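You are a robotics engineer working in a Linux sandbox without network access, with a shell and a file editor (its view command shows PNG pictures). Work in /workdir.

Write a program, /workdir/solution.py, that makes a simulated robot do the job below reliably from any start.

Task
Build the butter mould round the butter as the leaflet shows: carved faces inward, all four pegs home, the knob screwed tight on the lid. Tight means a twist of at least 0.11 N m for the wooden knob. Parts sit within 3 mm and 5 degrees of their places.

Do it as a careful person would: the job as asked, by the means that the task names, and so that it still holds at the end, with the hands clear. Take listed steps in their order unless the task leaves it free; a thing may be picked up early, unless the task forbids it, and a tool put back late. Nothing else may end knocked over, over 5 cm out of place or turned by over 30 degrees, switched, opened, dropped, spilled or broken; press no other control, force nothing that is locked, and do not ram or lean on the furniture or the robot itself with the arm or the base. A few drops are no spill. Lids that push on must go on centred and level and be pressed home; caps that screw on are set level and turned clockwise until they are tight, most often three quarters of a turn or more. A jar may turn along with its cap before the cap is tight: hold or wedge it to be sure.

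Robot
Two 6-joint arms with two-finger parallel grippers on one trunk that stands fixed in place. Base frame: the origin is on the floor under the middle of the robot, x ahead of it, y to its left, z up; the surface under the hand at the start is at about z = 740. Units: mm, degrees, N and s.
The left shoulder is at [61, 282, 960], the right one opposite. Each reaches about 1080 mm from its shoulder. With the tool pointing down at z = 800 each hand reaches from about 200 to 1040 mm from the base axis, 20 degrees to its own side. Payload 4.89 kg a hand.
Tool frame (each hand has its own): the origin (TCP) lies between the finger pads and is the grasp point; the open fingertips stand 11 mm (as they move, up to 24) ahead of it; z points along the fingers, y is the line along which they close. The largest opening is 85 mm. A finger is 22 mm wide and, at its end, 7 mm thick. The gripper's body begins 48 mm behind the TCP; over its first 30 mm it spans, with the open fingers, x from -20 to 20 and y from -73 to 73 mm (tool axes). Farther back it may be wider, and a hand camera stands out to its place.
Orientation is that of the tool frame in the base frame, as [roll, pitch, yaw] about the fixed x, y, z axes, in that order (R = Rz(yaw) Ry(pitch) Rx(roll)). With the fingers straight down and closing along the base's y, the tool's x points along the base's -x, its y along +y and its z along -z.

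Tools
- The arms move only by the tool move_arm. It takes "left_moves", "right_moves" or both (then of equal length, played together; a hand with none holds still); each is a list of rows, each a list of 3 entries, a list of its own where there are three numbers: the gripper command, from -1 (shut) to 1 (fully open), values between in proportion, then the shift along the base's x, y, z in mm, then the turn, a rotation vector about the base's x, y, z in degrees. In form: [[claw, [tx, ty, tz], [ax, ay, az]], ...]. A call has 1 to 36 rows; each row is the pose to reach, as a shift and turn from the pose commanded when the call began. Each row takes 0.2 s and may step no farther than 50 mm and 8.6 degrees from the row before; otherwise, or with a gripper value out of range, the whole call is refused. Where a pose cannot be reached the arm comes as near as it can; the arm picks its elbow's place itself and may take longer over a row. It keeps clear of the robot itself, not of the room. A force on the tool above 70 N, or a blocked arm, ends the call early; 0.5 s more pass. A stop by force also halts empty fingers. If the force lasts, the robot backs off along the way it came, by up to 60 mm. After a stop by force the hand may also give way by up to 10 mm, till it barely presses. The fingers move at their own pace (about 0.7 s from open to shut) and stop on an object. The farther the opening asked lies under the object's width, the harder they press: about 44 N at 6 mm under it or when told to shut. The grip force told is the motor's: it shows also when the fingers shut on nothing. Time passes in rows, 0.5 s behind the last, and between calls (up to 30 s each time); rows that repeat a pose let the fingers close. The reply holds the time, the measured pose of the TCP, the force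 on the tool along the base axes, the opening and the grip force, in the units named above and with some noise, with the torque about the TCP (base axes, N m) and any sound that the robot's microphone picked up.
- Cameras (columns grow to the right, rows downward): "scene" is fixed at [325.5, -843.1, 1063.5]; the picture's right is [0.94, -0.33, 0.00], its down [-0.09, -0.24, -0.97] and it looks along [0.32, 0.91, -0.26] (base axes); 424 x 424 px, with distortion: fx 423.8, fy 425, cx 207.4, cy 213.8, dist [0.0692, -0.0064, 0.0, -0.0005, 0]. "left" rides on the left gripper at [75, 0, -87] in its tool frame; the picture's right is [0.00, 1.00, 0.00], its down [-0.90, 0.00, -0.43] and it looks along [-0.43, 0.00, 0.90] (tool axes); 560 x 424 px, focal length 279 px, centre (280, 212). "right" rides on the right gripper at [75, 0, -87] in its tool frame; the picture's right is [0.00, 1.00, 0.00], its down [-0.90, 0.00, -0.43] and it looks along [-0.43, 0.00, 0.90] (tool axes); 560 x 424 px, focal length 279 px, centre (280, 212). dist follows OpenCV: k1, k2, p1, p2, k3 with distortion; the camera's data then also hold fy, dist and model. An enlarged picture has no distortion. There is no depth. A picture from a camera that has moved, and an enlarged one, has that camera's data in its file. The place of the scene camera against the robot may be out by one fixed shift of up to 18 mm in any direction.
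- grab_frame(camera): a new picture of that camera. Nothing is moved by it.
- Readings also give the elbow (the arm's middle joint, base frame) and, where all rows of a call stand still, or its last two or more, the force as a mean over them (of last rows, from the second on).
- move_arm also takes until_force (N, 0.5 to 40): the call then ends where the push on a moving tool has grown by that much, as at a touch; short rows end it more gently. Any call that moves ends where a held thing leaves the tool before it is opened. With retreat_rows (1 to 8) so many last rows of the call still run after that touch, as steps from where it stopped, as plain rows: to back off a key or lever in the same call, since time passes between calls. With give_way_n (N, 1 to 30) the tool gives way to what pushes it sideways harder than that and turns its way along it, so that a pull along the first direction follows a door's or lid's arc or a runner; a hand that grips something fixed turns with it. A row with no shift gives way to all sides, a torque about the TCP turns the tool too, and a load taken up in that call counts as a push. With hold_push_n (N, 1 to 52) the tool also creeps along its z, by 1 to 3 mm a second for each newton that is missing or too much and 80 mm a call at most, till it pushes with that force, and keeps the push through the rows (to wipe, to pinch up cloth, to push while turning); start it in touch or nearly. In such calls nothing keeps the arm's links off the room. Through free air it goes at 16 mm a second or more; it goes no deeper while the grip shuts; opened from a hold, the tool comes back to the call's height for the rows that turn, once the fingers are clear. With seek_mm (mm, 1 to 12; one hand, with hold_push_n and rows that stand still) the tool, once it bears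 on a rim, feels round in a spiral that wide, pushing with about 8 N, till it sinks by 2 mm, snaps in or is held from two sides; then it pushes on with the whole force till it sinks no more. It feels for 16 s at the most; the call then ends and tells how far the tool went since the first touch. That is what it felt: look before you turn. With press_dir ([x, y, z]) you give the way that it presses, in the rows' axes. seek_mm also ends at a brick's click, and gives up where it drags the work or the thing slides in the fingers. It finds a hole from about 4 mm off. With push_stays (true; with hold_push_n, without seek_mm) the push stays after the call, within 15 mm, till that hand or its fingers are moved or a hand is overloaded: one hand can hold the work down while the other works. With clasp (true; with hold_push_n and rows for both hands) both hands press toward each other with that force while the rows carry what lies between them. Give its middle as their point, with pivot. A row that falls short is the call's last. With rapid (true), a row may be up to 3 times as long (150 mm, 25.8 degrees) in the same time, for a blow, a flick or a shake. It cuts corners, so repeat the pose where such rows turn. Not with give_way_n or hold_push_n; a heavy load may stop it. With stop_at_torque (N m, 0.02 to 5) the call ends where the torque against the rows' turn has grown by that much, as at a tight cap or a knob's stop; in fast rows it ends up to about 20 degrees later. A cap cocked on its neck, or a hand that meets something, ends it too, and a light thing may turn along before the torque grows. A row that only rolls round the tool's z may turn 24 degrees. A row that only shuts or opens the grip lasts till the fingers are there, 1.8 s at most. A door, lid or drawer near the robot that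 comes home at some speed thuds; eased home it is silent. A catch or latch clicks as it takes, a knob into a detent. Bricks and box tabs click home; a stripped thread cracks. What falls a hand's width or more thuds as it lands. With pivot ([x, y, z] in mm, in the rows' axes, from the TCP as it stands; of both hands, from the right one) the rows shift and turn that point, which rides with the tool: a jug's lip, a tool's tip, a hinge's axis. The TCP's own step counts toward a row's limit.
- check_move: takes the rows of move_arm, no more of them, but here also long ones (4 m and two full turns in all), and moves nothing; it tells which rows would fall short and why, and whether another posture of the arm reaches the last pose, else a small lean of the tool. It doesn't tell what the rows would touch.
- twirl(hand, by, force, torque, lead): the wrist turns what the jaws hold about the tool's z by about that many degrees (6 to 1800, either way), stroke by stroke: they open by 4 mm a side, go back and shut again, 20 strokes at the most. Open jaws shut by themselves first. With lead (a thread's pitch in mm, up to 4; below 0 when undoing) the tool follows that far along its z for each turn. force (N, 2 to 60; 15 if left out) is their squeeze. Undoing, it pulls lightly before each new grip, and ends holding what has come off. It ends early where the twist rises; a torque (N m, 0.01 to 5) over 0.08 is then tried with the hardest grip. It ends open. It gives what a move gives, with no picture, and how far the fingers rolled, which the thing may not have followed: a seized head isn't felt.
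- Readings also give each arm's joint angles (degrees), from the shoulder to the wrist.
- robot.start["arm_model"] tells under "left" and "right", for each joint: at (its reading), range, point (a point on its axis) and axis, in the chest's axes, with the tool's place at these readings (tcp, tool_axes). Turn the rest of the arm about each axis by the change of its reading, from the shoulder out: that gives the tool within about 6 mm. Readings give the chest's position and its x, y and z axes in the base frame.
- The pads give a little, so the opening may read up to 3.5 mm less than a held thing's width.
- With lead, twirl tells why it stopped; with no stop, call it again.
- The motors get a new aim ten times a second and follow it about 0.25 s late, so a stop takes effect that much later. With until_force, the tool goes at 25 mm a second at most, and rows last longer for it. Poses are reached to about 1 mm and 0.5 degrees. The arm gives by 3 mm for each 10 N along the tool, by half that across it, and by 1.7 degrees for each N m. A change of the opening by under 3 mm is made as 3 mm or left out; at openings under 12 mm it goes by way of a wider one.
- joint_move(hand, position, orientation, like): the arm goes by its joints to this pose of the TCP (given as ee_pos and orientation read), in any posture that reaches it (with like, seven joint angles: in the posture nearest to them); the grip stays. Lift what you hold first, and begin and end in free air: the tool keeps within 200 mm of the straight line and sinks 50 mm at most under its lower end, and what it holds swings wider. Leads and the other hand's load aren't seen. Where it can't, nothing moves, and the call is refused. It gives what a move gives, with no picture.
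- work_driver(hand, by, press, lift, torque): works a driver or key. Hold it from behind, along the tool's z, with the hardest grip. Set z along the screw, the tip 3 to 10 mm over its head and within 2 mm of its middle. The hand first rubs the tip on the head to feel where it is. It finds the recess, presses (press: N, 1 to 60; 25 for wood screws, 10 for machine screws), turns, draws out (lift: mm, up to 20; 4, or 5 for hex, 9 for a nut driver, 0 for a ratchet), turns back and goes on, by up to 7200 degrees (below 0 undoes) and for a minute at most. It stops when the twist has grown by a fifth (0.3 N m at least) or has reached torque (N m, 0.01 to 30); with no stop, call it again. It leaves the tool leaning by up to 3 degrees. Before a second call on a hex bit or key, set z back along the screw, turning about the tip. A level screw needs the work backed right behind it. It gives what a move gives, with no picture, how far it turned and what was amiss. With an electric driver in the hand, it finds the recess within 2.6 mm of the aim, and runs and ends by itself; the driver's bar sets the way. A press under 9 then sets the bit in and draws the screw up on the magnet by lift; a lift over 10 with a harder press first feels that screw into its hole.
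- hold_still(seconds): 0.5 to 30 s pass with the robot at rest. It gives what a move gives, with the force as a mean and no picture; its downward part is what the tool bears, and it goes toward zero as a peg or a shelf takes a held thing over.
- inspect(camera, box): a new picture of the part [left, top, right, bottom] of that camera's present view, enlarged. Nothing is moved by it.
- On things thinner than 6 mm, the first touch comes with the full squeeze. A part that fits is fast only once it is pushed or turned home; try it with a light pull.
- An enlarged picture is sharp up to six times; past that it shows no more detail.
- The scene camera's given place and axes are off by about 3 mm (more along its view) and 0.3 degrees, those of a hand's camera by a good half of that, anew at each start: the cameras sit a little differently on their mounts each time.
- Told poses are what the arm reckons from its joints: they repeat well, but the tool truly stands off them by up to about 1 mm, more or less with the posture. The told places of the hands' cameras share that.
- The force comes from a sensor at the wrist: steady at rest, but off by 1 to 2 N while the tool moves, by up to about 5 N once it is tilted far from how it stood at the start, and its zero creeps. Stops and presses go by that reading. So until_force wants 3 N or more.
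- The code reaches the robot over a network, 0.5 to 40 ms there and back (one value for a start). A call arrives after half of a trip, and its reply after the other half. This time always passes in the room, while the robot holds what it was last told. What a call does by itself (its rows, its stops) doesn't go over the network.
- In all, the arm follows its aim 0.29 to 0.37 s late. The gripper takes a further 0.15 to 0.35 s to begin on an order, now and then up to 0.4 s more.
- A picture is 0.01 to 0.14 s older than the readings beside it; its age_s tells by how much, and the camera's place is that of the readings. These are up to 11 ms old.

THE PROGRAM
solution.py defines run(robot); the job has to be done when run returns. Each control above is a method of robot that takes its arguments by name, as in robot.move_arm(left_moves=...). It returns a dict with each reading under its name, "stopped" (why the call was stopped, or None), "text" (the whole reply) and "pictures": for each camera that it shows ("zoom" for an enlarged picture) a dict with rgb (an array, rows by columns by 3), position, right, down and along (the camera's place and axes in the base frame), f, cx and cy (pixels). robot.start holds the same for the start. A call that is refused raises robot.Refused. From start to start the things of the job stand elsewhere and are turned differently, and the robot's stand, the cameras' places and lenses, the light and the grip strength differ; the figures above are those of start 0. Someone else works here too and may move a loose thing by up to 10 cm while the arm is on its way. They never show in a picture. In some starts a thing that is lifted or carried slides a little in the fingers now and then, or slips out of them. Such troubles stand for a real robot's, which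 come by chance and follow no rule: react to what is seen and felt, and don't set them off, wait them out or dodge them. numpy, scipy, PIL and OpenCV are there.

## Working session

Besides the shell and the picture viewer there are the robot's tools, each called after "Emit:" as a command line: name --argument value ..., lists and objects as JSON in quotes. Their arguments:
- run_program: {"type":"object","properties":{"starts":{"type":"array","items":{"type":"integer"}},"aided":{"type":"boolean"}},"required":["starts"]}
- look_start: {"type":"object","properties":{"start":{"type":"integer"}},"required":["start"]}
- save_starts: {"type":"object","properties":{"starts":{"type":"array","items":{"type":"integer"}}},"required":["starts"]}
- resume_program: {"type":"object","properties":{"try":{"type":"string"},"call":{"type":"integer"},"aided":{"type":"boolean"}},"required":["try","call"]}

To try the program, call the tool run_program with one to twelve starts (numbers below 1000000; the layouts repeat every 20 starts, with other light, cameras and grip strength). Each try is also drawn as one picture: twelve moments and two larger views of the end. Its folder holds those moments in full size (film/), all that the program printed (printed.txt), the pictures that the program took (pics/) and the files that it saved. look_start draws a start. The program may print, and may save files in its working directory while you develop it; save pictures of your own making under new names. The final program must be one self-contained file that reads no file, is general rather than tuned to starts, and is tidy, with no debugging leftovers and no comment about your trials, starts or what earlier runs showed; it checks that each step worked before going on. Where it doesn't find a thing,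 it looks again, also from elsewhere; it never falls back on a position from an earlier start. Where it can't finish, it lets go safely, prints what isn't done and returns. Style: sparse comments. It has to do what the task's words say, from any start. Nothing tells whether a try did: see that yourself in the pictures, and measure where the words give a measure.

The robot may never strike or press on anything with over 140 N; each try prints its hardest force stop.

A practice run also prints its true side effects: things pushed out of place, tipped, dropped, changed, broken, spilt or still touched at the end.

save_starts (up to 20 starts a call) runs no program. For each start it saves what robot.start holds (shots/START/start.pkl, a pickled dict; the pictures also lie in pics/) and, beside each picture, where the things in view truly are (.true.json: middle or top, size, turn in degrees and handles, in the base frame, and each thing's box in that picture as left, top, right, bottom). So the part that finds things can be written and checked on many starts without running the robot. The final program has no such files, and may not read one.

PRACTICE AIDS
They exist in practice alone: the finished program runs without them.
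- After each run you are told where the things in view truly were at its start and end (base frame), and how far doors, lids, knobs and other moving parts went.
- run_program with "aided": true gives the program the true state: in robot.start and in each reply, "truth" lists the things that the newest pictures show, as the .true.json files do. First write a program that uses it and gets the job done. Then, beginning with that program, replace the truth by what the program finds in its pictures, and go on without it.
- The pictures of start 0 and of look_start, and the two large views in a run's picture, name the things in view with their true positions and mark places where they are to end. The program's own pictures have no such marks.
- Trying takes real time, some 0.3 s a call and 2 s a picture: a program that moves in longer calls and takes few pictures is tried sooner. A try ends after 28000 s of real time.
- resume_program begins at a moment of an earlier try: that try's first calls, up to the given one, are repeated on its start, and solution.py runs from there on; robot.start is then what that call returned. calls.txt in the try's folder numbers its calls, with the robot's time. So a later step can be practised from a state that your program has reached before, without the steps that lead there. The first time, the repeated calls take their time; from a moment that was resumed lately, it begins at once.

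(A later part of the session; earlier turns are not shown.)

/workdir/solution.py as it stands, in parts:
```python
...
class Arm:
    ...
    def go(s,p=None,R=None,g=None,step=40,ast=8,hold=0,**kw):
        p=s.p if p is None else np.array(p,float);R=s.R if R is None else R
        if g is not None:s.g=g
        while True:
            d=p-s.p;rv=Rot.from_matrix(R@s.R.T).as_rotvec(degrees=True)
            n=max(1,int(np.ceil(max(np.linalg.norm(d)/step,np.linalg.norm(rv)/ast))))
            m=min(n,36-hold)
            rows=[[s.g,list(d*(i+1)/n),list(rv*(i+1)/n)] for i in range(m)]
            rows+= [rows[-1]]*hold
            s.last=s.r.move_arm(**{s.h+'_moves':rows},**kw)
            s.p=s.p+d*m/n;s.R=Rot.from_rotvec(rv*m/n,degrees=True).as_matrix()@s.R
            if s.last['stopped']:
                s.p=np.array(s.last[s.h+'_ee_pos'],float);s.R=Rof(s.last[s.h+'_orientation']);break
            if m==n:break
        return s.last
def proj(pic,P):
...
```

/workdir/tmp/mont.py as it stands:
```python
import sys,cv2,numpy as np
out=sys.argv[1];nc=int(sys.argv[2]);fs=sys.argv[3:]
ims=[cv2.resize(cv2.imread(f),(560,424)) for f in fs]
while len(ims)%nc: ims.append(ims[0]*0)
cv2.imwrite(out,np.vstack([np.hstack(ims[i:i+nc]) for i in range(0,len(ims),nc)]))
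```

View /workdir/tmp/a.png

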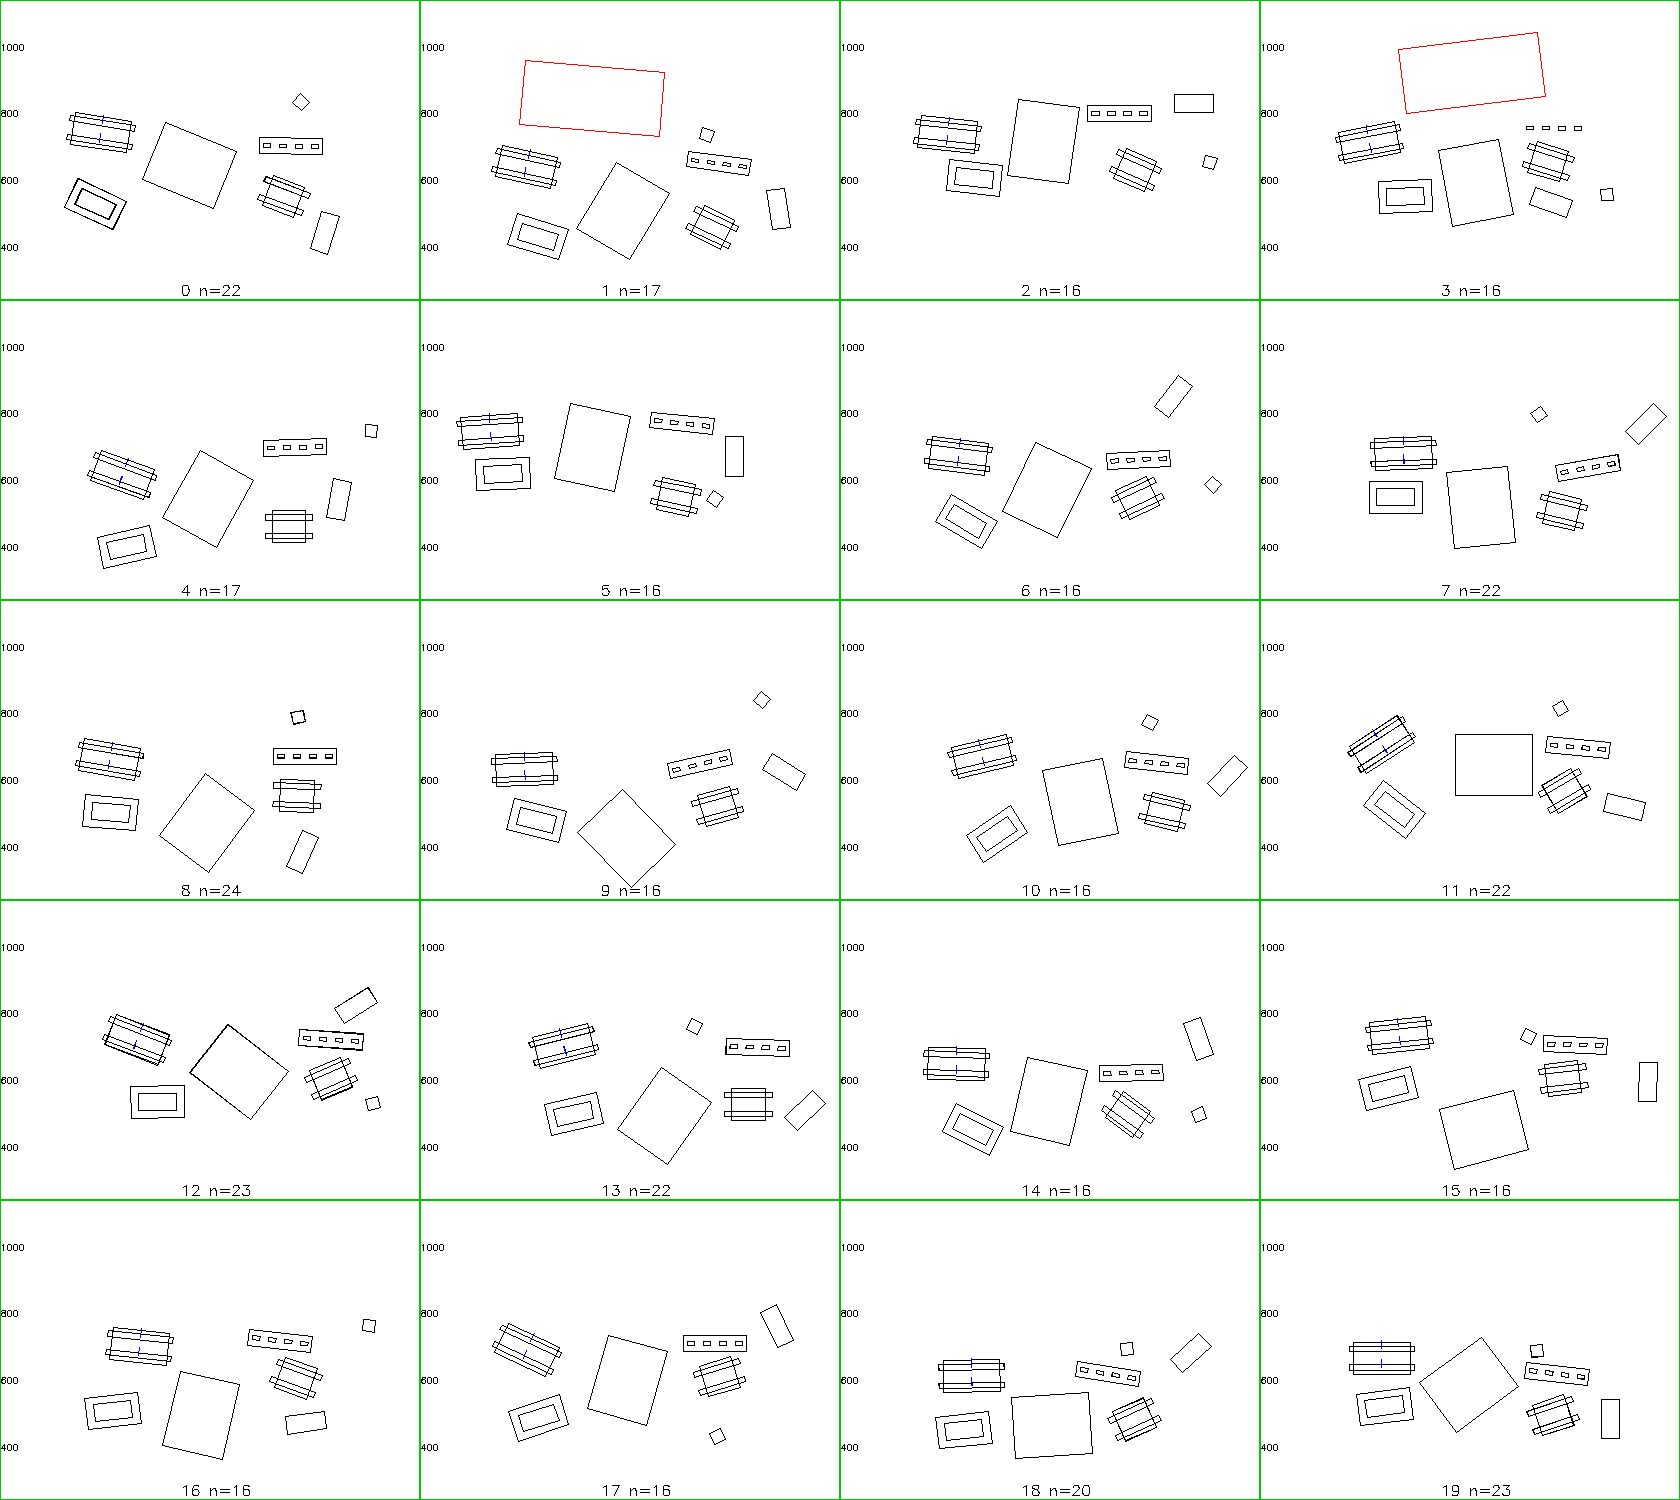

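```bash
cd /workdir; cat > tmp/lib1.py <<'E'
import numpy as np, cv2, json, pickle
from scipy.spatial.transform import Rotation as Rot
def Rof(rpy): return Rot.from_euler('xyz',rpy,degrees=True).as_matrix()
def Rz(a): return Rot.from_euler('z',a,degrees=True).as_matrix()
def Ry(a): return Rot.from_euler('y',a,degrees=True).as_matrix()
def Rx(a): return Rot.from_euler('x',a,degrees=True).as_matrix()
DOWN=np.diag([-1.,1,-1])
def wrap(a,p=360): return (a+p/2)%p-p/2
N=[0]
class Arm:
    def __init__(s,robot,h):
        s.r=robot;s.h=h;s.upd(robot.start);s.g=s.w/42.5-1 if s.last[h+'_finger_force']<3 else -1
        s.g=min(1,s.g)
    def upd(s,r):
        s.last=r;s.p=np.array(r[s.h+'_ee_pos'],float);s.R=Rof(r[s.h+'_orientation']);s.w=r[s.h+'_grip_width'];s.f=np.array(r[s.h+'_force']);return r
    @property
    def yaw(s):
        M=s.R@DOWN;return np.degrees(np.arctan2(-M[0,1],M[1,1]))
    def go(s,p=None,yaw=None,w=None,tilt=0,step=45,hold=0,**kw):
        p=s.p if p is None else np.array(p,float);y0=s.yaw;yaw=y0 if yaw is None else yaw
        if w is not None:s.g=float(np.clip(w/42.5-1,-1,1))
        R=Rz(yaw)@Ry(tilt)@DOWN
        while True:
            y0=s.yaw;d=p-s.p;rest=Rot.from_matrix((Rz(-yaw)@R)@(Rz(-y0)@s.R).T).as_rotvec(degrees=True)
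            n=max(1,int(np.ceil(max(np.linalg.norm(d)/step,(abs(yaw-y0)+np.linalg.norm(rest))/8))))
            m=min(n,36-hold,20 if abs(yaw-y0)>160 else 36)
            rows=[]
            for i in range(1,m+1):
                t=i/n;Ri=Rz(y0+(yaw-y0)*t)@Rot.from_rotvec(rest*t,degrees=True).as_matrix()@Rz(-y0)
                rows.append([s.g,list(d*t),list(Rot.from_matrix(Ri).as_rotvec(degrees=True))])
            rows+= [rows[-1]]*hold
            s.upd(s.r.move_arm(**{s.h+'_moves':rows},**kw))
            if s.last['stopped'] or m==n:break
        return s.last
    def fine(s,p,yaw,**k):
        s.go(p,yaw,hold=1,**k);e=s.p-p
        s.go(p,yaw,hold=1,**k);print('   fine',e.round(1),(s.p-p).round(1),round(s.yaw-yaw,2))
    def grip(s,w):
        s.g=float(np.clip(w/42.5-1,-1,1));s.upd(s.r.move_arm(**{s.h+'_moves':[[s.g,[0,0,0],[0,0,0]]]}));s.say('grip')
    def still(s,n=3,**kw):
        return s.upd(s.r.move_arm(**{s.h+'_moves':[[s.g,[0,0,0],[0,0,0]]]*n},**kw))
    def say(s,t=''):
        r=s.last;ex=[l for l in r['text'].split('\n') if not l.startswith(('left','right','chest','t:'))]
        print(t,r['t'],s.p,r[s.h+'_orientation'],'F',s.f,'T',r[s.h+'_wrist_torque'],'w',s.w,r[s.h+'_finger_force'],r['stopped'],ex)
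    def snap(s,name,box=None,cam=None):
        cam=cam or s.h
        r=s.r.grab_frame(camera=cam) if box is None else s.r.inspect(camera=cam,box=box)
        p=dict(r['pictures'][cam if box is None else 'zoom']);p.update(tcp=s.p,R=s.R,w=s.w,truth=r.get('truth'))
        N[0]+=1;name='%02d_%s'%(N[0],name)
        cv2.imwrite(name+'.png',p['rgb'][...,::-1]);pickle.dump(p,open(name+'.pkl','wb'));return r
def tr(r,name):
    return [(t['centre'],t['yaw'],t['tilt']) for t in r.get('truth') or [] if t['name']==name]
E
cat tmp/lib1.py > solution.py; cat >> solution.py <<'E'
B=np.array([517,21,0.]);BY=-31
def bp(x,y,z): return B+Rz(BY)@[x,y,z]
def run(robot):
    L=Arm(robot,'left');R=Arm(robot,'right')
    L.go([450,450,1050],0)
    for c,sx in (([441.8,-234.7],1),([492.5,-259.3],-1)):
        R.go([*c,930],64,w=38);R.fine([*c,860],64);R.snap('end_pre')
        R.go([*c,815],64,step=20,hold=1);R.say('down');R.grip(0)
        R.go([*c,930],64);R.say('lift');R.snap('end_held')
        R.go(bp(68*sx,0,930),BY+90);R.fine(bp(68*sx,0,850),BY+90);R.snap('end_hover');R.say('hover')
        R.go(bp(68*sx,0,824),BY+90,step=5,until_force=6);R.say('placed');R.still();R.say('still')
        R.grip(30);R.go(bp(68*sx,0,930),BY+90);print(tr(R.snap('end_done'),'end board'))
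    R.go([450,-400,1050],0)
    c=[440,276]
    L.go([*c,930],73,w=75);L.fine([*c,850],73);L.snap('but_pre')
    L.go([*c,785],73,step=20,hold=1);L.grip(48)
    L.go([*c,930],73);L.say('lift');L.snap('but_held')
    L.go(bp(0,0,930),BY);L.fine(bp(0,0,890),BY);L.snap('but_hover');L.say('hover')
    L.go(bp(0,0,823),BY,step=15,until_force=5);L.say('near')
    L.go(bp(0,0,808),BY,step=5,until_force=5);L.say('placed');L.still();L.say('still')
    L.grip(70);L.go(bp(0,0,930),BY);print(tr(L.snap('but_done'),'cold butter'))
    # carved face toward -x of tool-at-yaw: local -y
    for c,sy,gy in (([621.7,317.7],1,-103),([676.3,305.2],-1,77)):
        L.go([*c,930],gy,w=38);L.fine([*c,860],gy);L.snap('side_pre')
        L.go([*c,815],gy,step=20,hold=1);L.say('down');L.grip(0)
        L.go([*c,930],gy);L.say('lift');L.snap('side_held')
        L.go(bp(0,sy*85,930),BY);L.fine(bp(0,sy*85,840),BY);L.snap('side_hover');L.say('hover')
        L.go(bp(0,sy*85,824),BY,step=5,until_force=4);L.say('touch');L.still();L.say('still')
        L.fine(bp(0,sy*85,829.3),BY);L.snap('side_low');L.say('low')
        L.go(bp(0,sy*50,829.3),BY,step=4,until_force=8);L.say('slid');L.still();L.say('still')
        L.grip(22);L.go(bp(0,sy*50,900),BY);print(tr(L.snap('side_half'),'carved side'))
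        L.go(bp(0,sy*80,900),BY,w=0);L.go(bp(0,sy*80,812),BY)
        L.go(bp(0,sy*45,812),BY,step=4,until_force=8);L.say('pushed');L.still();L.say('still');print(Rz(-BY)@(L.p-B))
        L.go(bp(0,sy*70,812),BY);L.go(bp(0,sy*70,930),BY);r=L.snap('side_done');print(tr(r,'carved side'),tr(r,'end board'),tr(r,'marble bed'))
    L.go([450,450,1050],0)
    R.snap('scene',cam='scene',box=[160,200,300,300])
E
```

```text
(no output)
```

Emit:
run_program --starts '[1]' --aided true

```text
start 1: the program ran to its end; ended at 133 s after 114 calls; force stops 0; side effects: none; picture: runs/006_start1/film.png
truly, at the start (base frame, mm): marble bed middle [517.0, 21.0, 756.0], turned -31.0 degrees; end board middle [442.0, -235.0, 785.0], turned -26.0 degrees; carved side middle [622.0, 318.0, 785.0], turned -103.0 degrees; end board middle [493.0, -259.0, 785.0], turned -26.0 degrees; carved side middle [676.0, 305.0, 785.0], turned -103.0 degrees; locking peg middle [669.0, -195.0, 785.0], turned -98.0 degrees; locking peg middle [663.0, -243.0, 785.0], turned -98.0 degrees; locking peg middle [657.0, -290.0, 785.0], turned -98.0 degrees; locking peg middle [650.0, -338.0, 785.0], turned -98.0 degrees; cold butter middle [440.0, 276.0, 771.0], turned -107.0 degrees; mould lid middle [523.0, -446.0, 757.0], turned 9.0 degrees; wooden knob middle [745.0, -230.0, 759.0], turned 72.0 degrees; peg block middle [660.0, -266.0, 760.0], turned -98.0 degrees; short draining stand middle [467.0, -247.0, 750.0], turned -116.0 degrees; long draining stand middle [649.0, 311.0, 750.0], turned -103.0 degrees; leaflet middle [855.0, 113.0, 873.0], turned -95.0 degrees
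truly, at the end (base frame, mm): marble bed middle [517.0, 21.0, 756.0], turned -31.0 degrees; end board middle [574.0, -15.0, 800.0], turned -31.0 degrees; carved side middle [540.0, 61.0, 800.0], turned -30.0 degrees; end board middle [458.0, 55.0, 800.0], turned -31.0 degrees; carved side middle [493.0, -20.0, 800.0], turned 148.0 degrees; locking peg middle [669.0, -195.0, 785.0], turned -98.0 degrees; locking peg middle [663.0, -243.0, 785.0], turned -98.0 degrees; locking peg middle [657.0, -290.0, 785.0], turned -98.0 degrees; locking peg middle [650.0, -338.0, 785.0], turned -98.0 degrees; cold butter middle [515.0, 22.0, 800.0], turned 149.0 degrees; mould lid middle [523.0, -446.0, 757.0], turned 9.0 degrees; wooden knob middle [745.0, -230.0, 759.0], turned 72.0 degrees; short draining stand middle [467.0, -247.0, 750.0], turned -116.0 degrees; blue dish middle [440.0, 276.0, 746.0], turned -107.0 degrees; peg block middle [660.0, -266.0, 760.0], turned -98.0 degrees; long draining stand middle [649.0, 311.0, 750.0], turned -103.0 degrees
0, 800.0], -31.0, 0), ([456.0, 53.0, 800.0], -31.0, 0)] [([517.0, 21.0, 756.0], -31.0, 0)]
   fine [ 0.3  0.  -0.2] [ 0.3  0.  -0.1] 0.1
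down 103.0 [676.  304.7 815.3] [180.0, -0.1, -102.9] F [ 0.  -1.1  0.3] T [0.16, 0.0, 0.0] w 38.1 0.0 None []
grip 104.4 [676.  304.6 815.2] [179.6, 0.3, -103.4] F [-0.3 -1.1  0.4] T [0.17, -0.02, 0.04] w 15.9 21.1 None []
lift 105.6 [676.3 304.9 929.9] [-179.9, 0.0, -103.0] F [-0.3 -0.4 -1.5] T [0.07, -0.04, 0.0] w 15.9 20.9 None []
   fine [ 0.3  0.4 -0.2] [ 0.3  0.4 -0.1] -0.1
hover 111.5 [473.5 -51.5 839.9] [180.0, -0.2, 148.9] F [-0.2 -1.6 -1.5] T [0.23, -0.02, 0.01] w 15.9 21.0 None []
touch 113.0 [473.2 -52.4 829.6] [180.0, -0.1, 148.9] F [-0.9 -0.2  0.8] T [0.03, -0.17, 0.0] w 15.9 21.0 stopped in row 4 (left hand): the force on the tool changed by as much as was asked; the commanded pose now lies on the row's line, as far along as the tool got ["stopped in row 4 (left hand): the force on the tool changed by as much as was asked; the commanded pose now lies on the row's line, as far along as the tool got"]
still 114.2 [473.2 -52.4 829.6] [180.0, -0.1, 148.9] F [-0.5 -0.3  0. ] T [0.02, -0.13, 0.01] w 15.9 21.2 None []
   fine [0.2 0.6 0.4] [-0.6  0.1  0.3] -0.1
low 116.2 [472.6 -51.8 829.6] [-180.0, -0.1, 148.9] F [ 0.6 -0.6  0.3] T [0.09, 0.01, 0.02] w 15.9 20.9 None []
slid 118.6 [491.4 -22.8 829.7] [179.8, 0.1, 148.9] F [-2.1 -1.1  3.3] T [0.06, 0.12, 0.02] w 15.9 20.8 None []
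still 119.8 [491.4 -22.7 829.6] [179.8, 0.2, 148.9] F [-2.6 -1.   2.5] T [-0.03, -0.21, -0.03] w 15.9 21.3 None []
grip 121.9 [491.4 -22.6 829.6] [179.7, 0.2, 148.9] F [-0.3 -0.5  0.4] T [0.09, -0.06, 0.0] w 21.6 0.0 None []
[([540.0, 61.0, 800.0], -30.0, 0), ([492.0, -22.0, 800.0], 149.0, 0)]
pushed 126.5 [478.5 -44.7 819.4] [179.0, 0.3, 149.0] F [-1.5 -0.3  2.5] T [0.07, -0.13, 0.02] w 0.0 17.0 stopped in row 3 (left hand): the force on the tool changed by as much as was asked; the commanded pose now lies on the row's line, as far along as the tool got ["stopped in row 3 (left hand): the force on the tool changed by as much as was asked; the commanded pose now lies on the row's line, as far along as the tool got"]
still 127.7 [478.6 -44.8 819.6] [179.3, 0.3, 149.0] F [-0.9 -0.4  1.1] T [0.06, -0.11, 0.02] w 0.0 17.1 None []
[  0.97428098 -76.17907046 819.6       ]
[([540.0, 61.0, 800.0], -30.0, 0), ([493.0, -20.0, 800.0], 148.0, 0)] [([574.0, -15.0, 800.0], -31.0, 0), ([458.0, 55.0, 800.0], -31.0, 0)] [([517.0, 21.0, 756.0], -31.0, 0)]
```

```bash
cd /workdir/runs/006_start1; cut -c1-210 printed.txt | head -48; ls *.png; python3 ../../tmp/mont.py ../../tmp/a.png 3 01* 02*png 03*png 04*png 10*png 11*png 14*png 16*png 17*png 2>&1 | tail -1;  python3 ../../tmp/mont.py ../../tmp/a.png 3 0[1-4]*png 1[01467]*png
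```

```text
   fine [0.2 0.1 0.5] [ 0.6  0.5 -0.7] -0.0
down 8.1 [ 441.9 -234.9  815.5] [-179.9, 0.1, -116.0] F [ 0.  -0.3  0.4] T [0.06, -0.02, 0.0] w 37.5 0.1 None []
grip 9.3 [ 441.9 -234.9  815.4] [-179.9, 0.1, -116.0] F [ 0.8 -0.2 -0.2] T [0.03, 0.08, 0.0] w 15.9 20.6 None []
lift 10.5 [ 441.6 -235.   930. ] [180.0, -0.1, -116.0] F [-0.2  0.2 -1.3] T [-0.01, -0.06, -0.02] w 15.9 20.5 None []
   fine [-0.6 -0.8  0.1] [ 0.4 -0.2  0.1] -0.2
hover 14.6 [575.7 -14.2 850.1] [-179.8, -0.3, -121.2] F [ 0.2  0.  -0.8] T [0.0, 0.02, -0.01] w 15.9 20.9 None []
placed 16.5 [575.5 -14.4 829.9] [-179.9, -0.1, -121.1] F [ 0.2 -0.2 -0.2] T [0.02, 0.03, -0.01] w 15.9 20.8 stopped in row 6 (right hand): the force on the tool changed by as much as was asked; the commanded po
still 17.7 [575.5 -14.4 829.9] [-179.9, -0.1, -121.1] F [ 0.2 -0.1  0.4] T [0.04, 0.04, -0.01] w 15.9 20.4 None []
grip 18.9 [575.5 -14.4 829.9] [-179.9, -0.1, -121.1] F [ 0.2 -0.1  0.1] T [0.03, 0.03, 0.0] w 30.0 0.0 None []
[([575.0, -14.0, 800.0], -31.0, 0), ([493.0, -259.0, 785.0], -26.0, 0)]
   fine [-0.5  0.9  0.2] [-0.1 -0.2  0.3] -0.1
down 25.6 [ 492.5 -259.   815.2] [-179.6, -0.3, -116.1] F [0.5 0.1 0. ] T [0.0, 0.06, -0.01] w 38.1 0.1 None []
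grip 27.1 [ 492.4 -259.   815.4] [-179.6, -0.3, -116.1] F [ 0.1 -0.2 -0.2] T [0.04, 0.05, -0.01] w 15.9 20.9 None []
lift 28.3 [ 492.9 -259.2  929.5] [179.9, 0.0, -116.1] F [ 0.6  0.  -1. ] T [0.01, 0.08, -0.02] w 15.9 20.3 None []
   fine [ 0.5 -1.1  0.1] [-0.  -0.1  0. ] -0.3
hover 32.7 [458.7  55.9 850. ] [179.9, 0.1, -121.3] F [-0.1 -0.8 -0.8] T [0.12, -0.02, 0.01] w 15.9 21.0 None []
placed 34.7 [458.9  56.  829.5] [179.9, 0.1, -120.7] F [-0.1 -0.3  0.1] T [0.1, -0.04, 0.02] w 15.9 21.0 stopped in row 6 (right hand): the force on the tool changed by as much as was asked; the commanded pose 
still 36.0 [458.9  56.  829.5] [179.9, 0.1, -120.8] F [-0.3 -0.5  0. ] T [0.05, -0.03, 0.02] w 15.9 20.7 None []
grip 37.2 [458.9  56.  829.5] [179.9, 0.1, -120.8] F [-0.4 -0.5  0.2] T [0.06, -0.04, 0.01] w 30.0 0.0 None []
[([575.0, -14.0, 800.0], -31.0, 0), ([458.0, 56.0, 800.0], -31.0, 0)]
   fine [-0.6  1.   0.5] [ 0.2 -0.8 -0.1] -0.1
grip 48.9 [439.8 276.3 785. ] [-179.9, 0.2, -106.6] F [ 0.1 -1.4  0.8] T [0.19, 0.04, -0.01] w 49.7 2.9 None []
lift 50.3 [439.3 276.  929.6] [179.9, -0.1, -107.0] F [ 0.2 -0.3 -2.6] T [0.05, 0.03, 0.0] w 49.7 2.1 None []
   fine [0.  0.3 0.4] [ 0.3  0.2 -0.6] -0.0
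hover 55.8 [517.3  21.2 889.4] [179.8, -0.1, 149.0] F [-0.5 -0.9 -2.4] T [0.14, -0.08, 0.01] w 49.7 2.2 None []
near 59.1 [517.1  20.9 823.8] [179.8, -0.1, 149.0] F [-0.2 -1.4 -1.7] T [0.2, -0.03, 0.01] w 49.7 2.4 None []
placed 60.5 [517.5  20.8 813.8] [-179.5, 0.0, 149.0] F [-0.3 -0.5 -3. ] T [0.09, -0.05, 0.01] w 49.7 2.3 stopped in row 4 (left hand): the force on the tool changed by as much as was asked; the commanded pose n
still 61.7 [516.2  21.2 813.6] [-179.5, 0.0, 149.0] F [ 0.1 -0.8 -2.6] T [0.12, 0.02, 0.01] w 49.7 2.4 None []
grip 63.0 [516.3  21.2 813.7] [-179.5, 0.1, 149.0] F [ 0.3 -0.5  0.4] T [0.09, 0.02, 0.0] w 70.5 0.1 None []
[([515.0, 22.0, 800.0], 149.0, 0)]
   fine [-0.2 -0.1 -0.5] [-0.2 -0.2 -0.3] -0.1
down 70.5 [621.9 317.6 815.3] [-180.0, 0.2, 76.9] F [-0.3 -0.4  0.7] T [0.08, -0.06, 0.02] w 38.3 0.0 None []
grip 71.9 [621.8 317.6 815.3] [179.9, 0.2, 76.9] F [-0.4 -0.5  0.3] T [0.06, -0.09, 0.06] w 15.9 21.4 None []
lift 73.1 [622.  317.9 930.1] [-180.0, 0.2, 76.9] F [ 0.1 -1.1 -1.9] T [0.17, 0.01, 0.0] w 15.9 20.7 None []
   fine [-0.2 -0.3  0.6] [ 1.   0.2 -0.3] -0.1
hover 78.0 [561.8  94.1 839.7] [-179.8, -0.1, 148.9] F [ 0.4 -0.4 -1.1] T [0.07, 0.04, 0.0] w 15.9 20.8 None []
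touch 79.4 [560.2  93.3 829.9] [179.8, 0.2, 148.9] F [-0.2 -1.   2.9] T [0.23, 0.14, 0.01] w 15.9 20.6 stopped in row 4 (left hand): the force on the tool changed by as much as was asked; the commanded pose now
still 80.7 [560.2  93.3 829.8] [179.8, 0.2, 148.9] F [-1.  -0.7  2.3] T [0.21, 0.14, 0.03] w 15.9 20.5 None []
   fine [0.  0.7 0.6] [ 0.7 -0.3  0.3] -0.1
low 82.7 [561.5  93.6 829.6] [179.9, -0.2, 148.9] F [ 0.5 -1.   1. ] T [0.06, -0.15, 0.04] w 15.9 21.3 None []
slid 85.1 [542.2  63.9 829.6] [179.6, -0.3, 149.3] F [1.4 1.  1.6] T [0.11, 0.0, -0.01] w 15.9 20.9 None []
still 86.3 [542.   63.8 829.6] [179.7, -0.2, 149.3] F [1.  0.6 1.7] T [0.04, -0.01, 0.04] w 15.9 21.1 None []
grip 88.0 [541.8  63.7 829.5] [179.8, -0.2, 149.3] F [ 0.4  0.  -0.7] T [0.02, 0.06, 0.01] w 21.6 0.0 None []
[([542.0, 64.0, 800.0], -31.0, 0), ([676.0, 305.0, 785.0], -103.0, 0)]
pushed 92.6 [557.5  87.1 818.7] [-179.1, 0.4, 149.0] F [-1.2  0.2  3.5] T [0.1, 0.03, -0.04] w 0.0 16.9 stopped in row 3 (left hand): the force on the tool changed by as much as was asked; the commanded pose no
still 93.8 [557.6  87.2 818.7] [-179.3, 0.5, 149.0] F [-0.9 -0.3  3. ] T [0.16, -0.02, -0.02] w 0.0 16.9 None []
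[7.05471849e-01 7.76550211e+01 8.18700000e+02]
[([540.0, 61.0, 800.0], -30.0, 0), ([676.0, 305.0, 785.0], -103.0, 0)] [([573.0, -17.0, 800.0], -31.0, 0), ([456.0, 53.0, 800.0], -31.0, 0)] [([517.0, 21.0, 756.0], -31.0, 0)]
01_end_pre.png
02_end_held.png
03_end_hover.png
04_end_done.png
05_end_pre.png
06_end_held.png
07_end_hover.png
08_end_done.png
09_but_pre.png
10_but_held.png
11_but_hover.png
12_but_done.png
13_side_pre.png
14_side_held.png
15_side_hover.png
16_side_low.png
17_side_half.png
18_side_done.png
19_side_pre.png
20_side_held.png
21_side_hover.png
22_side_low.png
23_side_half.png
24_side_done.png
25_scene.png
film.png
```

View /workdir/tmp/a.png

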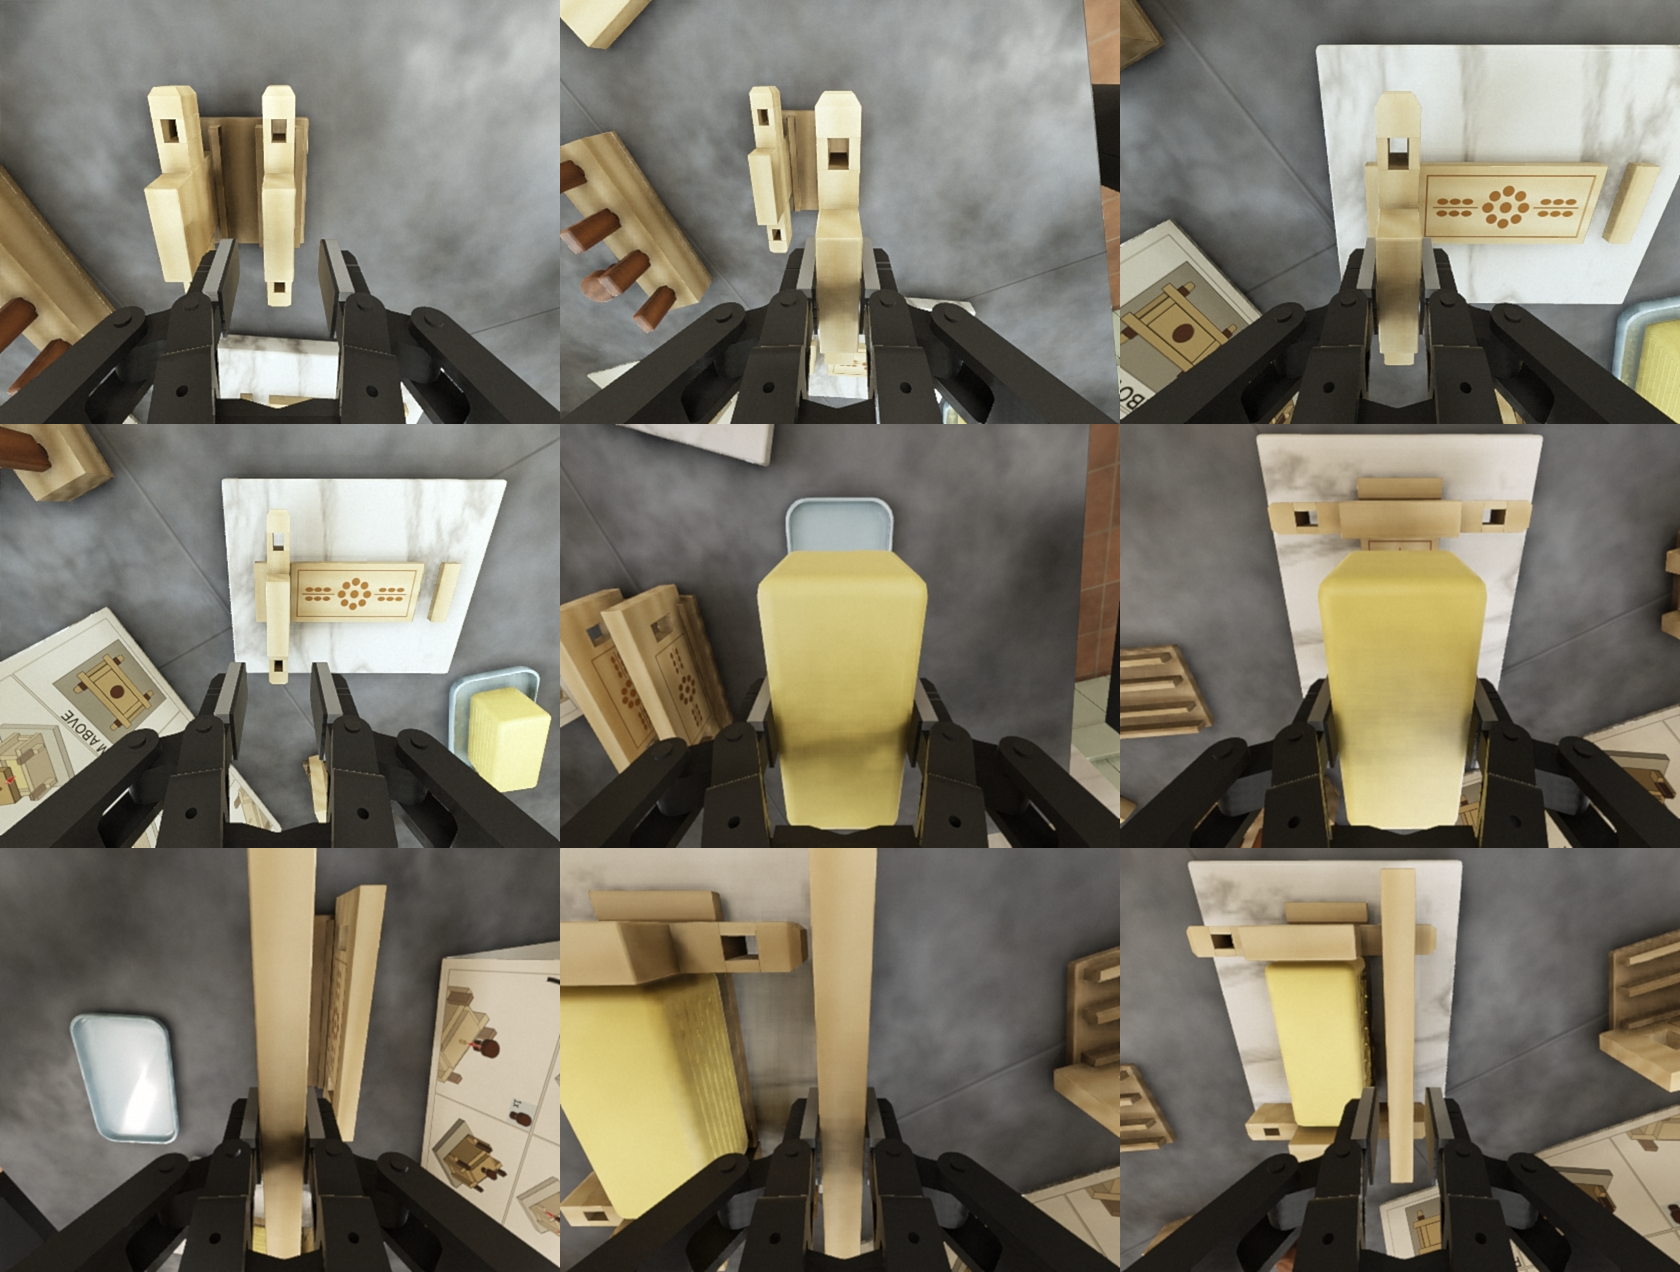

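```bash
cd /workdir; tail -3 runs/006_start1/calls.txt; python3 - <<'E'
s=open('tmp/lib1.py').read()
s=s.replace("s.g=min(1,s.g)","s.g=min(1,s.g);s.c=s.p.copy();s.cR=s.R.copy()")
s=s.replace("p=s.p if p is None","p=s.c if p is None")
s=s.replace("y0=s.yaw;d=p-s.p;rest=Rot.from_matrix((Rz(-yaw)@R)@(Rz(-y0)@s.R).T)","M=s.cR@DOWN;y0=np.degrees(np.arctan2(-M[0,1],M[1,1]));d=p-s.c;rest=Rot.from_matrix((Rz(-yaw)@R)@(Rz(-y0)@s.cR).T)")
s=s.replace("            if s.last['stopped'] or m==n:break","""            if s.last['stopped']:
                u=d/max(1e-6,np.linalg.norm(d));s.c=s.c+u*(u@(s.p-s.c));break
            s.c=s.c+d*m/n;s.cR=Ri@s.cR
            if m==n:break""")
s=s.replace("""s.go(p,yaw,hold=1,**k);print('   fine',e.round(1),(s.p-p).round(1),round(s.yaw-yaw,2))""","""s.still(2);print('   fine',e.round(1),(s.p-p).round(1),round(s.yaw-yaw,2))""")
s=s.replace(",r['stopped'],ex)",",[e[:200] for e in ex])")
open('tmp/lib1.py','w').write(s)
E
cat tmp/lib1.py > solution.py; cat >> solution.py <<'E'
B=np.array([517,21,0.]);BY=-31
def bp(x,y,z): return B+Rz(BY)@[x,y,z]
def run(robot):
    L=Arm(robot,'left');R=Arm(robot,'right')
    for sy in (1,-1,1):
        yaw=wrap(BY-90*sy) # camera outward
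        L.go(bp(0,sy*85,930),yaw,w=85);L.go(bp(0,sy*85,805),yaw,tilt=-15)
        L.go(bp(0,sy*45,805),yaw,tilt=-15,step=4,until_force=8);L.say('pushed');print(Rz(-BY)@(L.p-B))
        L.go(bp(0,sy*80,805),yaw,tilt=-15);L.go(bp(0,sy*60,930),yaw);L.go(bp(0,0,930),yaw,tilt=25);r=L.snap('side_done');print(tr(r,'carved side'),tr(r,'end board'),tr(r,'marble bed'))
    L.go([450,450,1050],0)
    pegs=[[669.4,-195],[663,-242.6],[656.5,-290.2],[650,-337.8]]
    for c,(sx,sy) in zip(pegs,[(1,1),(-1,1),(1,-1),(-1,-1)]):
        gy=82;yaw=BY
        R.go([*c,930],gy,w=35);R.fine([*c,870],gy);R.snap('peg_pre')
        R.go([*c,832],gy,step=20,hold=1);R.say('down');R.grip(0)
        R.go([*c,930],gy,step=20);R.say('lift');R.snap('peg_held')
        if sx==1 and sy==1:
            R.go([520,-150,1000],0)
            L.go([520,30,1000],-90);L.go([520,0,1000],-90,tilt=-50);L.snap('peg_side');L.snap('peg_sidez',[200,100,360,260]);L.go([450,450,1050],0)
            R.go([520,-150,1000],90)
            L.go([520,30,1000],-90);L.go([520,0,1000],-90,tilt=-50);L.snap('peg_side');L.snap('peg_sidez',[200,100,360,260]);L.go([450,450,1050],0)
        R.go(bp(68*sx,50.6*sy,940),yaw);R.fine(bp(68*sx,50.6*sy,930),yaw);R.snap('peg_hover')
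        R.fine(bp(68*sx,50.6*sy,905),yaw);R.snap('peg_hover2');R.snap('peg_hover2z',[200,100,360,260])
        R.go(bp(68*sx,50.6*sy,858),yaw,step=5,until_force=10);R.say('in');R.still();R.say('still')
        R.still(5,hold_push_n=20);R.say('pushed');R.c[2]=R.p[2]
        R.grip(25);R.go(bp(68*sx,50.6*sy,940),yaw);print(tr(R.snap('peg_done'),'locking peg'))
E
```

```text
112 129.8 s grab_frame
113 132.8 s move_arm
114 132.8 s inspect
```

Emit:
resume_program --try "006_start1" --call 113 --aided true

```text
start 1: the program ran to its end; ended at 301 s after 124 calls; force stops 0; side effects: bm key3 is still touched; picture: runs/007_start1/film.png
truly, at the start (base frame, mm): marble bed middle [517.0, 21.0, 756.0], turned -31.0 degrees; end board middle [442.0, -235.0, 785.0], turned -26.0 degrees; carved side middle [622.0, 318.0, 785.0], turned -103.0 degrees; end board middle [493.0, -259.0, 785.0], turned -26.0 degrees; carved side middle [676.0, 305.0, 785.0], turned -103.0 degrees; locking peg middle [669.0, -195.0, 785.0], turned -98.0 degrees; locking peg middle [663.0, -243.0, 785.0], turned -98.0 degrees; locking peg middle [657.0, -290.0, 785.0], turned -98.0 degrees; locking peg middle [650.0, -338.0, 785.0], turned -98.0 degrees; cold butter middle [440.0, 276.0, 771.0], turned -107.0 degrees; mould lid middle [523.0, -446.0, 757.0], turned 9.0 degrees; wooden knob middle [745.0, -230.0, 759.0], turned 72.0 degrees; peg block middle [660.0, -266.0, 760.0], turned -98.0 degrees; short draining stand middle [467.0, -247.0, 750.0], turned -116.0 degrees; long draining stand middle [649.0, 311.0, 750.0], turned -103.0 degrees; leaflet middle [855.0, 113.0, 873.0], turned -95.0 degrees
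truly, at the end (base frame, mm): marble bed middle [517.0, 21.0, 756.0], turned -31.0 degrees; end board middle [573.0, -17.0, 800.0], turned -30.0 degrees; carved side middle [535.0, 52.0, 800.0], turned -31.0 degrees; end board middle [457.0, 54.0, 800.0], turned -31.0 degrees; carved side middle [495.0, -14.0, 800.0], turned 149.0 degrees; locking peg middle [657.0, 107.0, 746.0], turned -71.0 degrees; locking peg middle [483.0, 98.0, 852.0], turned 149.0 degrees; locking peg middle [472.0, -87.0, 746.0], turned -115.0 degrees; locking peg middle [430.0, 9.0, 876.0], turned 149.0 degrees; cold butter middle [515.0, 20.0, 800.0], turned 149.0 degrees; mould lid middle [523.0, -446.0, 757.0], turned 9.0 degrees; wooden knob middle [745.0, -230.0, 759.0], turned 72.0 degrees; short draining stand middle [467.0, -247.0, 750.0], turned -116.0 degrees; blue dish middle [440.0, 276.0, 746.0], turned -107.0 degrees; long draining stand middle [649.0, 311.0, 750.0], turned -103.0 degrees; peg block middle [660.0, -266.0, 760.0], turned -98.0 degrees
[483.0, 98.0, 852.0], 149.0, 6), ([657.0, -290.0, 785.0], -98.0, 0), ([650.0, -338.0, 785.0], -98.0, 0)]
   fine [-0.3 -0.1 -9.1] [-0.2 -0.1 -9.1] -0.0
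down 257.2 [ 656.3 -290.2  822.7] [-179.9, 0.1, -98.0] F [0.5 0.  0.1] T [0.02, 0.06, -0.01] w 35.1 0.1 []
grip 258.6 [ 656.3 -290.2  822.8] [-179.9, 0.1, -98.1] F [1.  0.  0.4] T [0.03, 0.12, -0.01] w 11.1 20.7 []
lift 260.2 [ 656.4 -290.4  921.2] [-179.9, 0.1, -98.1] F [ 0.  -0.5 -0.3] T [0.09, -0.01, -0.04] w 11.1 21.0 []
   fine [-0.2  0.3 -9. ] [-0.1  0.3 -8.9] -0.2
   fine [ 0.5  0.6 -0.8] [ 0.5  0.7 -0.8] -0.2
in 270.7 [549.9 -57.3 866.2] [179.8, 0.2, 148.8] F [ 0.7 -0.6  1.3] T [0.08, 0.0, -0.01] w 11.1 20.7 ["stopped in row 10 (right hand): the force on the tool changed by as much as was asked; the commanded pose now lies on the row's line, as far along as the tool got"]
still 271.9 [548.8 -57.8 866.4] [-179.9, -0.1, 148.8] F [ 0.4 -0.3  0.1] T [0.05, 0.04, -0.01] w 11.1 20.6 []
pushed 273.5 [549.3 -57.3 866.3] [179.9, 0.1, 148.8] F [-3.1 -2.5 20.2] T [0.07, 0.09, 0.0] w 11.1 20.7 []
grip 275.1 [549.3 -57.3 866.6] [-180.0, 0.1, 148.8] F [ 0.6 -0.1  0.6] T [0.05, 0.07, 0.0] w 25.1 0.1 []
[([657.0, 107.0, 746.0], -71.0, 90), ([483.0, 98.0, 852.0], 149.0, 6), ([545.0, -61.0, 842.0], 148.0, 85), ([650.0, -338.0, 785.0], -98.0, 0)]
   fine [ 0.1 -0.1 -9. ] [ 0.1 -0.1 -8.9] 0.0
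down 283.2 [ 649.9 -337.9  822.6] [180.0, 0.0, -98.0] F [ 0.5 -0.3 -0.1] T [0.07, 0.05, -0.01] w 35.1 0.0 []
grip 284.6 [ 649.9 -337.9  822.7] [180.0, 0.0, -98.0] F [ 0.4 -0.3  0.1] T [0.08, 0.05, -0.01] w 11.1 20.5 []
lift 286.2 [ 649.9 -337.5  920.7] [180.0, 0.0, -98.0] F [ 0.3 -0.3 -0.6] T [0.05, 0.04, -0.03] w 11.1 21.1 []
   fine [ 0.2  0.4 -8.7] [ 0.1  0.3 -8.7] 0.0
   fine [ 0.4  0.4 -1.9] [ 0.3  0.5 -2. ] 0.0
in 295.5 [432.3  12.8 891.9] [179.8, 0.1, 149.0] F [ 0.2 -0.2 -0.6] T [0.03, 0.01, -0.04] w 11.1 20.9 ["stopped in row 5 (right hand): the force on the tool changed by as much as was asked; the commanded pose now lies on the row's line, as far along as the tool got"]
still 296.7 [432.6  13.  892.7] [179.7, 0.1, 149.0] F [ 0.3 -0.4 -0.6] T [0.05, 0.02, -0.04] w 11.1 20.5 []
pushed 298.3 [433.3  13.  882.9] [179.9, 0.0, 149.0] F [-0.5 -1.3 14.9] T [0.0, 0.04, 0.0] w 11.1 20.6 []
grip 299.7 [433.3  13.  882.9] [179.9, 0.0, 149.0] F [ 0.4 -0.4 -0.1] T [0.05, 0.06, 0.0] w 25.1 0.0 []
[([657.0, 107.0, 746.0], -71.0, 90), ([483.0, 98.0, 852.0], 149.0, 6), ([472.0, -87.0, 746.0], -115.0, 90), ([430.0, 9.0, 876.0], 149.0, 5)]
```

```bash
cd /workdir/runs/007_start1; cut -c1-170 printed.txt | head -32; python3 ../../tmp/mont.py ../../tmp/a.png 3 0[35789]*png 1[0-3]*png; ls *png | head -15
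```

```text
pushed 140.3 [545.8  68.2 805.4] [179.8, 14.8, 58.7] F [1.2 1.7 1.2] T [0.03, 0.03, -0.09] w 85.3 0.0 ["stopped in row 10 (left hand): the force on the tool changed by as
[3.76621124e-01 5.52913932e+01 8.05400000e+02]
[([535.0, 52.0, 800.0], -31.0, 0), ([493.0, -20.0, 800.0], 148.0, 0)] [([572.0, -18.0, 800.0], -31.0, 0), ([456.0, 53.0, 800.0], -31.0, 0)] [([517.0, 21.0, 756.0], -31.0,
pushed 154.1 [488.5 -27.4 805.5] [179.8, 14.5, -121.2] F [-0.7 -1.9  0.3] T [0.19, -0.08, -0.01] w 84.8 0.2 ["stopped in row 10 (left hand): the force on the tool changed
[ 4.98574756e-01 -5.61654825e+01  8.05500000e+02]
[([538.0, 57.0, 800.0], -31.0, 0), ([499.0, -10.0, 800.0], 149.0, 0)] [([577.0, -10.0, 800.0], -31.0, 0), ([461.0, 60.0, 800.0], -31.0, 0)] [([517.0, 21.0, 756.0], -31.0,
pushed 167.6 [546.8  68.6 805.5] [179.5, 14.7, 58.7] F [0.5 0.3 0.2] T [0.02, 0.03, -0.03] w 84.8 0.1 ["stopped in row 10 (left hand): the force on the tool changed by as
[  1.0277732   56.14929815 805.5       ]
[([535.0, 52.0, 800.0], -31.0, 0), ([496.0, -14.0, 800.0], 149.0, 0)] [([573.0, -17.0, 800.0], -31.0, 0), ([457.0, 53.0, 800.0], -31.0, 0)] [([517.0, 21.0, 756.0], -31.0,
   fine [-0.6  0.  -0.1] [-0.5  0.   0.1] -0.3
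down 181.9 [ 669.5 -195.   832.1] [-179.9, -0.2, -98.3] F [ 0.6 -0.1  0.1] T [0.04, 0.09, 0.0] w 35.1 0.0 []
grip 183.3 [ 669.5 -195.   832.1] [-179.8, -0.2, -98.3] F [ 0.6 -0.1  0.2] T [0.04, 0.06, 0.0] w 11.1 20.7 []
lift 184.9 [ 669.5 -194.9  930.5] [-179.8, -0.2, -98.3] F [ 0.6 -0.8  0.1] T [0.14, 0.07, -0.03] w 11.1 20.8 []
   fine [-0.1  0.4 -0.4] [-0.1  0.3 -0.2] 0.1
   fine [-0.3  0.3  0.5] [-0.3  0.3  0.4] 0.1
in 219.1 [601.3  30.  898.6] [179.4, -0.1, 149.2] F [ 0.3 -0.2  2.1] T [0.04, 0.05, -0.02] w 11.1 21.2 ["stopped in row 4 (right hand): the force on the tool changed by a
still 220.3 [601.5  30.  898.9] [179.9, 0.0, 149.2] F [-0.1  0.1  2.9] T [0.19, 0.07, -0.03] w 11.1 20.7 []
pushed 221.9 [602.7  30.5 896.3] [179.5, 0.2, 149.2] F [ 0.1  1.1 18.8] T [0.19, -0.01, -0.01] w 11.1 20.7 []
grip 224.1 [602.6  30.5 897.4] [179.6, 0.3, 149.2] F [ 0.  -0.6 -0.3] T [0.12, -0.01, -0.01] w 25.1 0.1 []
[([600.0, 28.0, 852.0], 149.0, 5), ([663.0, -243.0, 785.0], -98.0, 0), ([657.0, -290.0, 785.0], -98.0, 0), ([650.0, -338.0, 785.0], -98.0, 0)]
   fine [ 0.   0.2 -8.7] [ 0.   0.2 -8.6] -0.1
down 232.0 [ 662.8 -242.5  823. ] [-179.9, 0.0, -98.1] F [ 0.2 -0.7  0.1] T [0.11, 0.01, 0.0] w 35.1 0.0 []
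grip 233.4 [ 662.8 -242.5  823.1] [-179.9, 0.0, -98.1] F [ 0.3 -0.4 -0.2] T [0.07, 0.03, -0.01] w 11.1 20.5 []
lift 235.0 [ 663.  -242.5  921.1] [-180.0, 0.0, -98.1] F [ 0.  -0.2 -0.5] T [0.04, -0.02, -0.04] w 11.1 20.7 []
   fine [-0.7 -0.2 -8.6] [-0.6 -0.2 -8.6] -0.1
   fine [ 0.1 -0.1 -8.9] [ 0.2 -0.1 -8.8] 0.0
in 244.2 [485.8 100.5 889.9] [179.7, 0.0, 149.0] F [ 0.5 -0.4  2.6] T [0.07, 0.04, -0.03] w 11.1 20.7 ["stopped in row 4 (right hand): the force on the tool changed by as
still 245.4 [484.8 100.  889.8] [179.6, 0.0, 149.0] F [1.4 0.  2.9] T [0.14, 0.0, -0.01] w 11.1 20.9 []
pushed 247.0 [485.8 100.4 887.9] [179.2, 0.1, 149.0] F [ 0.6  1.5 19.1] T [0.26, -0.15, -0.01] w 11.1 21.5 []
grip 249.1 [485.4 100.  888.3] [179.3, 0.1, 149.0] F [ 0.4 -0.3  0. ] T [0.07, 0.02, -0.01] w 25.1 0.1 []
[([657.0, 107.0, 746.0], -71.0, 90), ([483.0, 98.0, 852.0], 149.0, 6), ([657.0, -290.0, 785.0], -98.0, 0), ([650.0, -338.0, 785.0], -98.0, 0)]
   fine [-0.3 -0.1 -9.1] [-0.2 -0.1 -9.1] -0.0
01_side_done.png
02_side_done.png
03_side_done.png
04_peg_pre.png
05_peg_held.png
06_peg_side.png
07_peg_sidez.png
08_peg_side.png
09_peg_sidez.png
10_peg_hover.png
11_peg_hover2.png
12_peg_hover2z.png
13_peg_done.png
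14_peg_pre.png
15_peg_held.png
```

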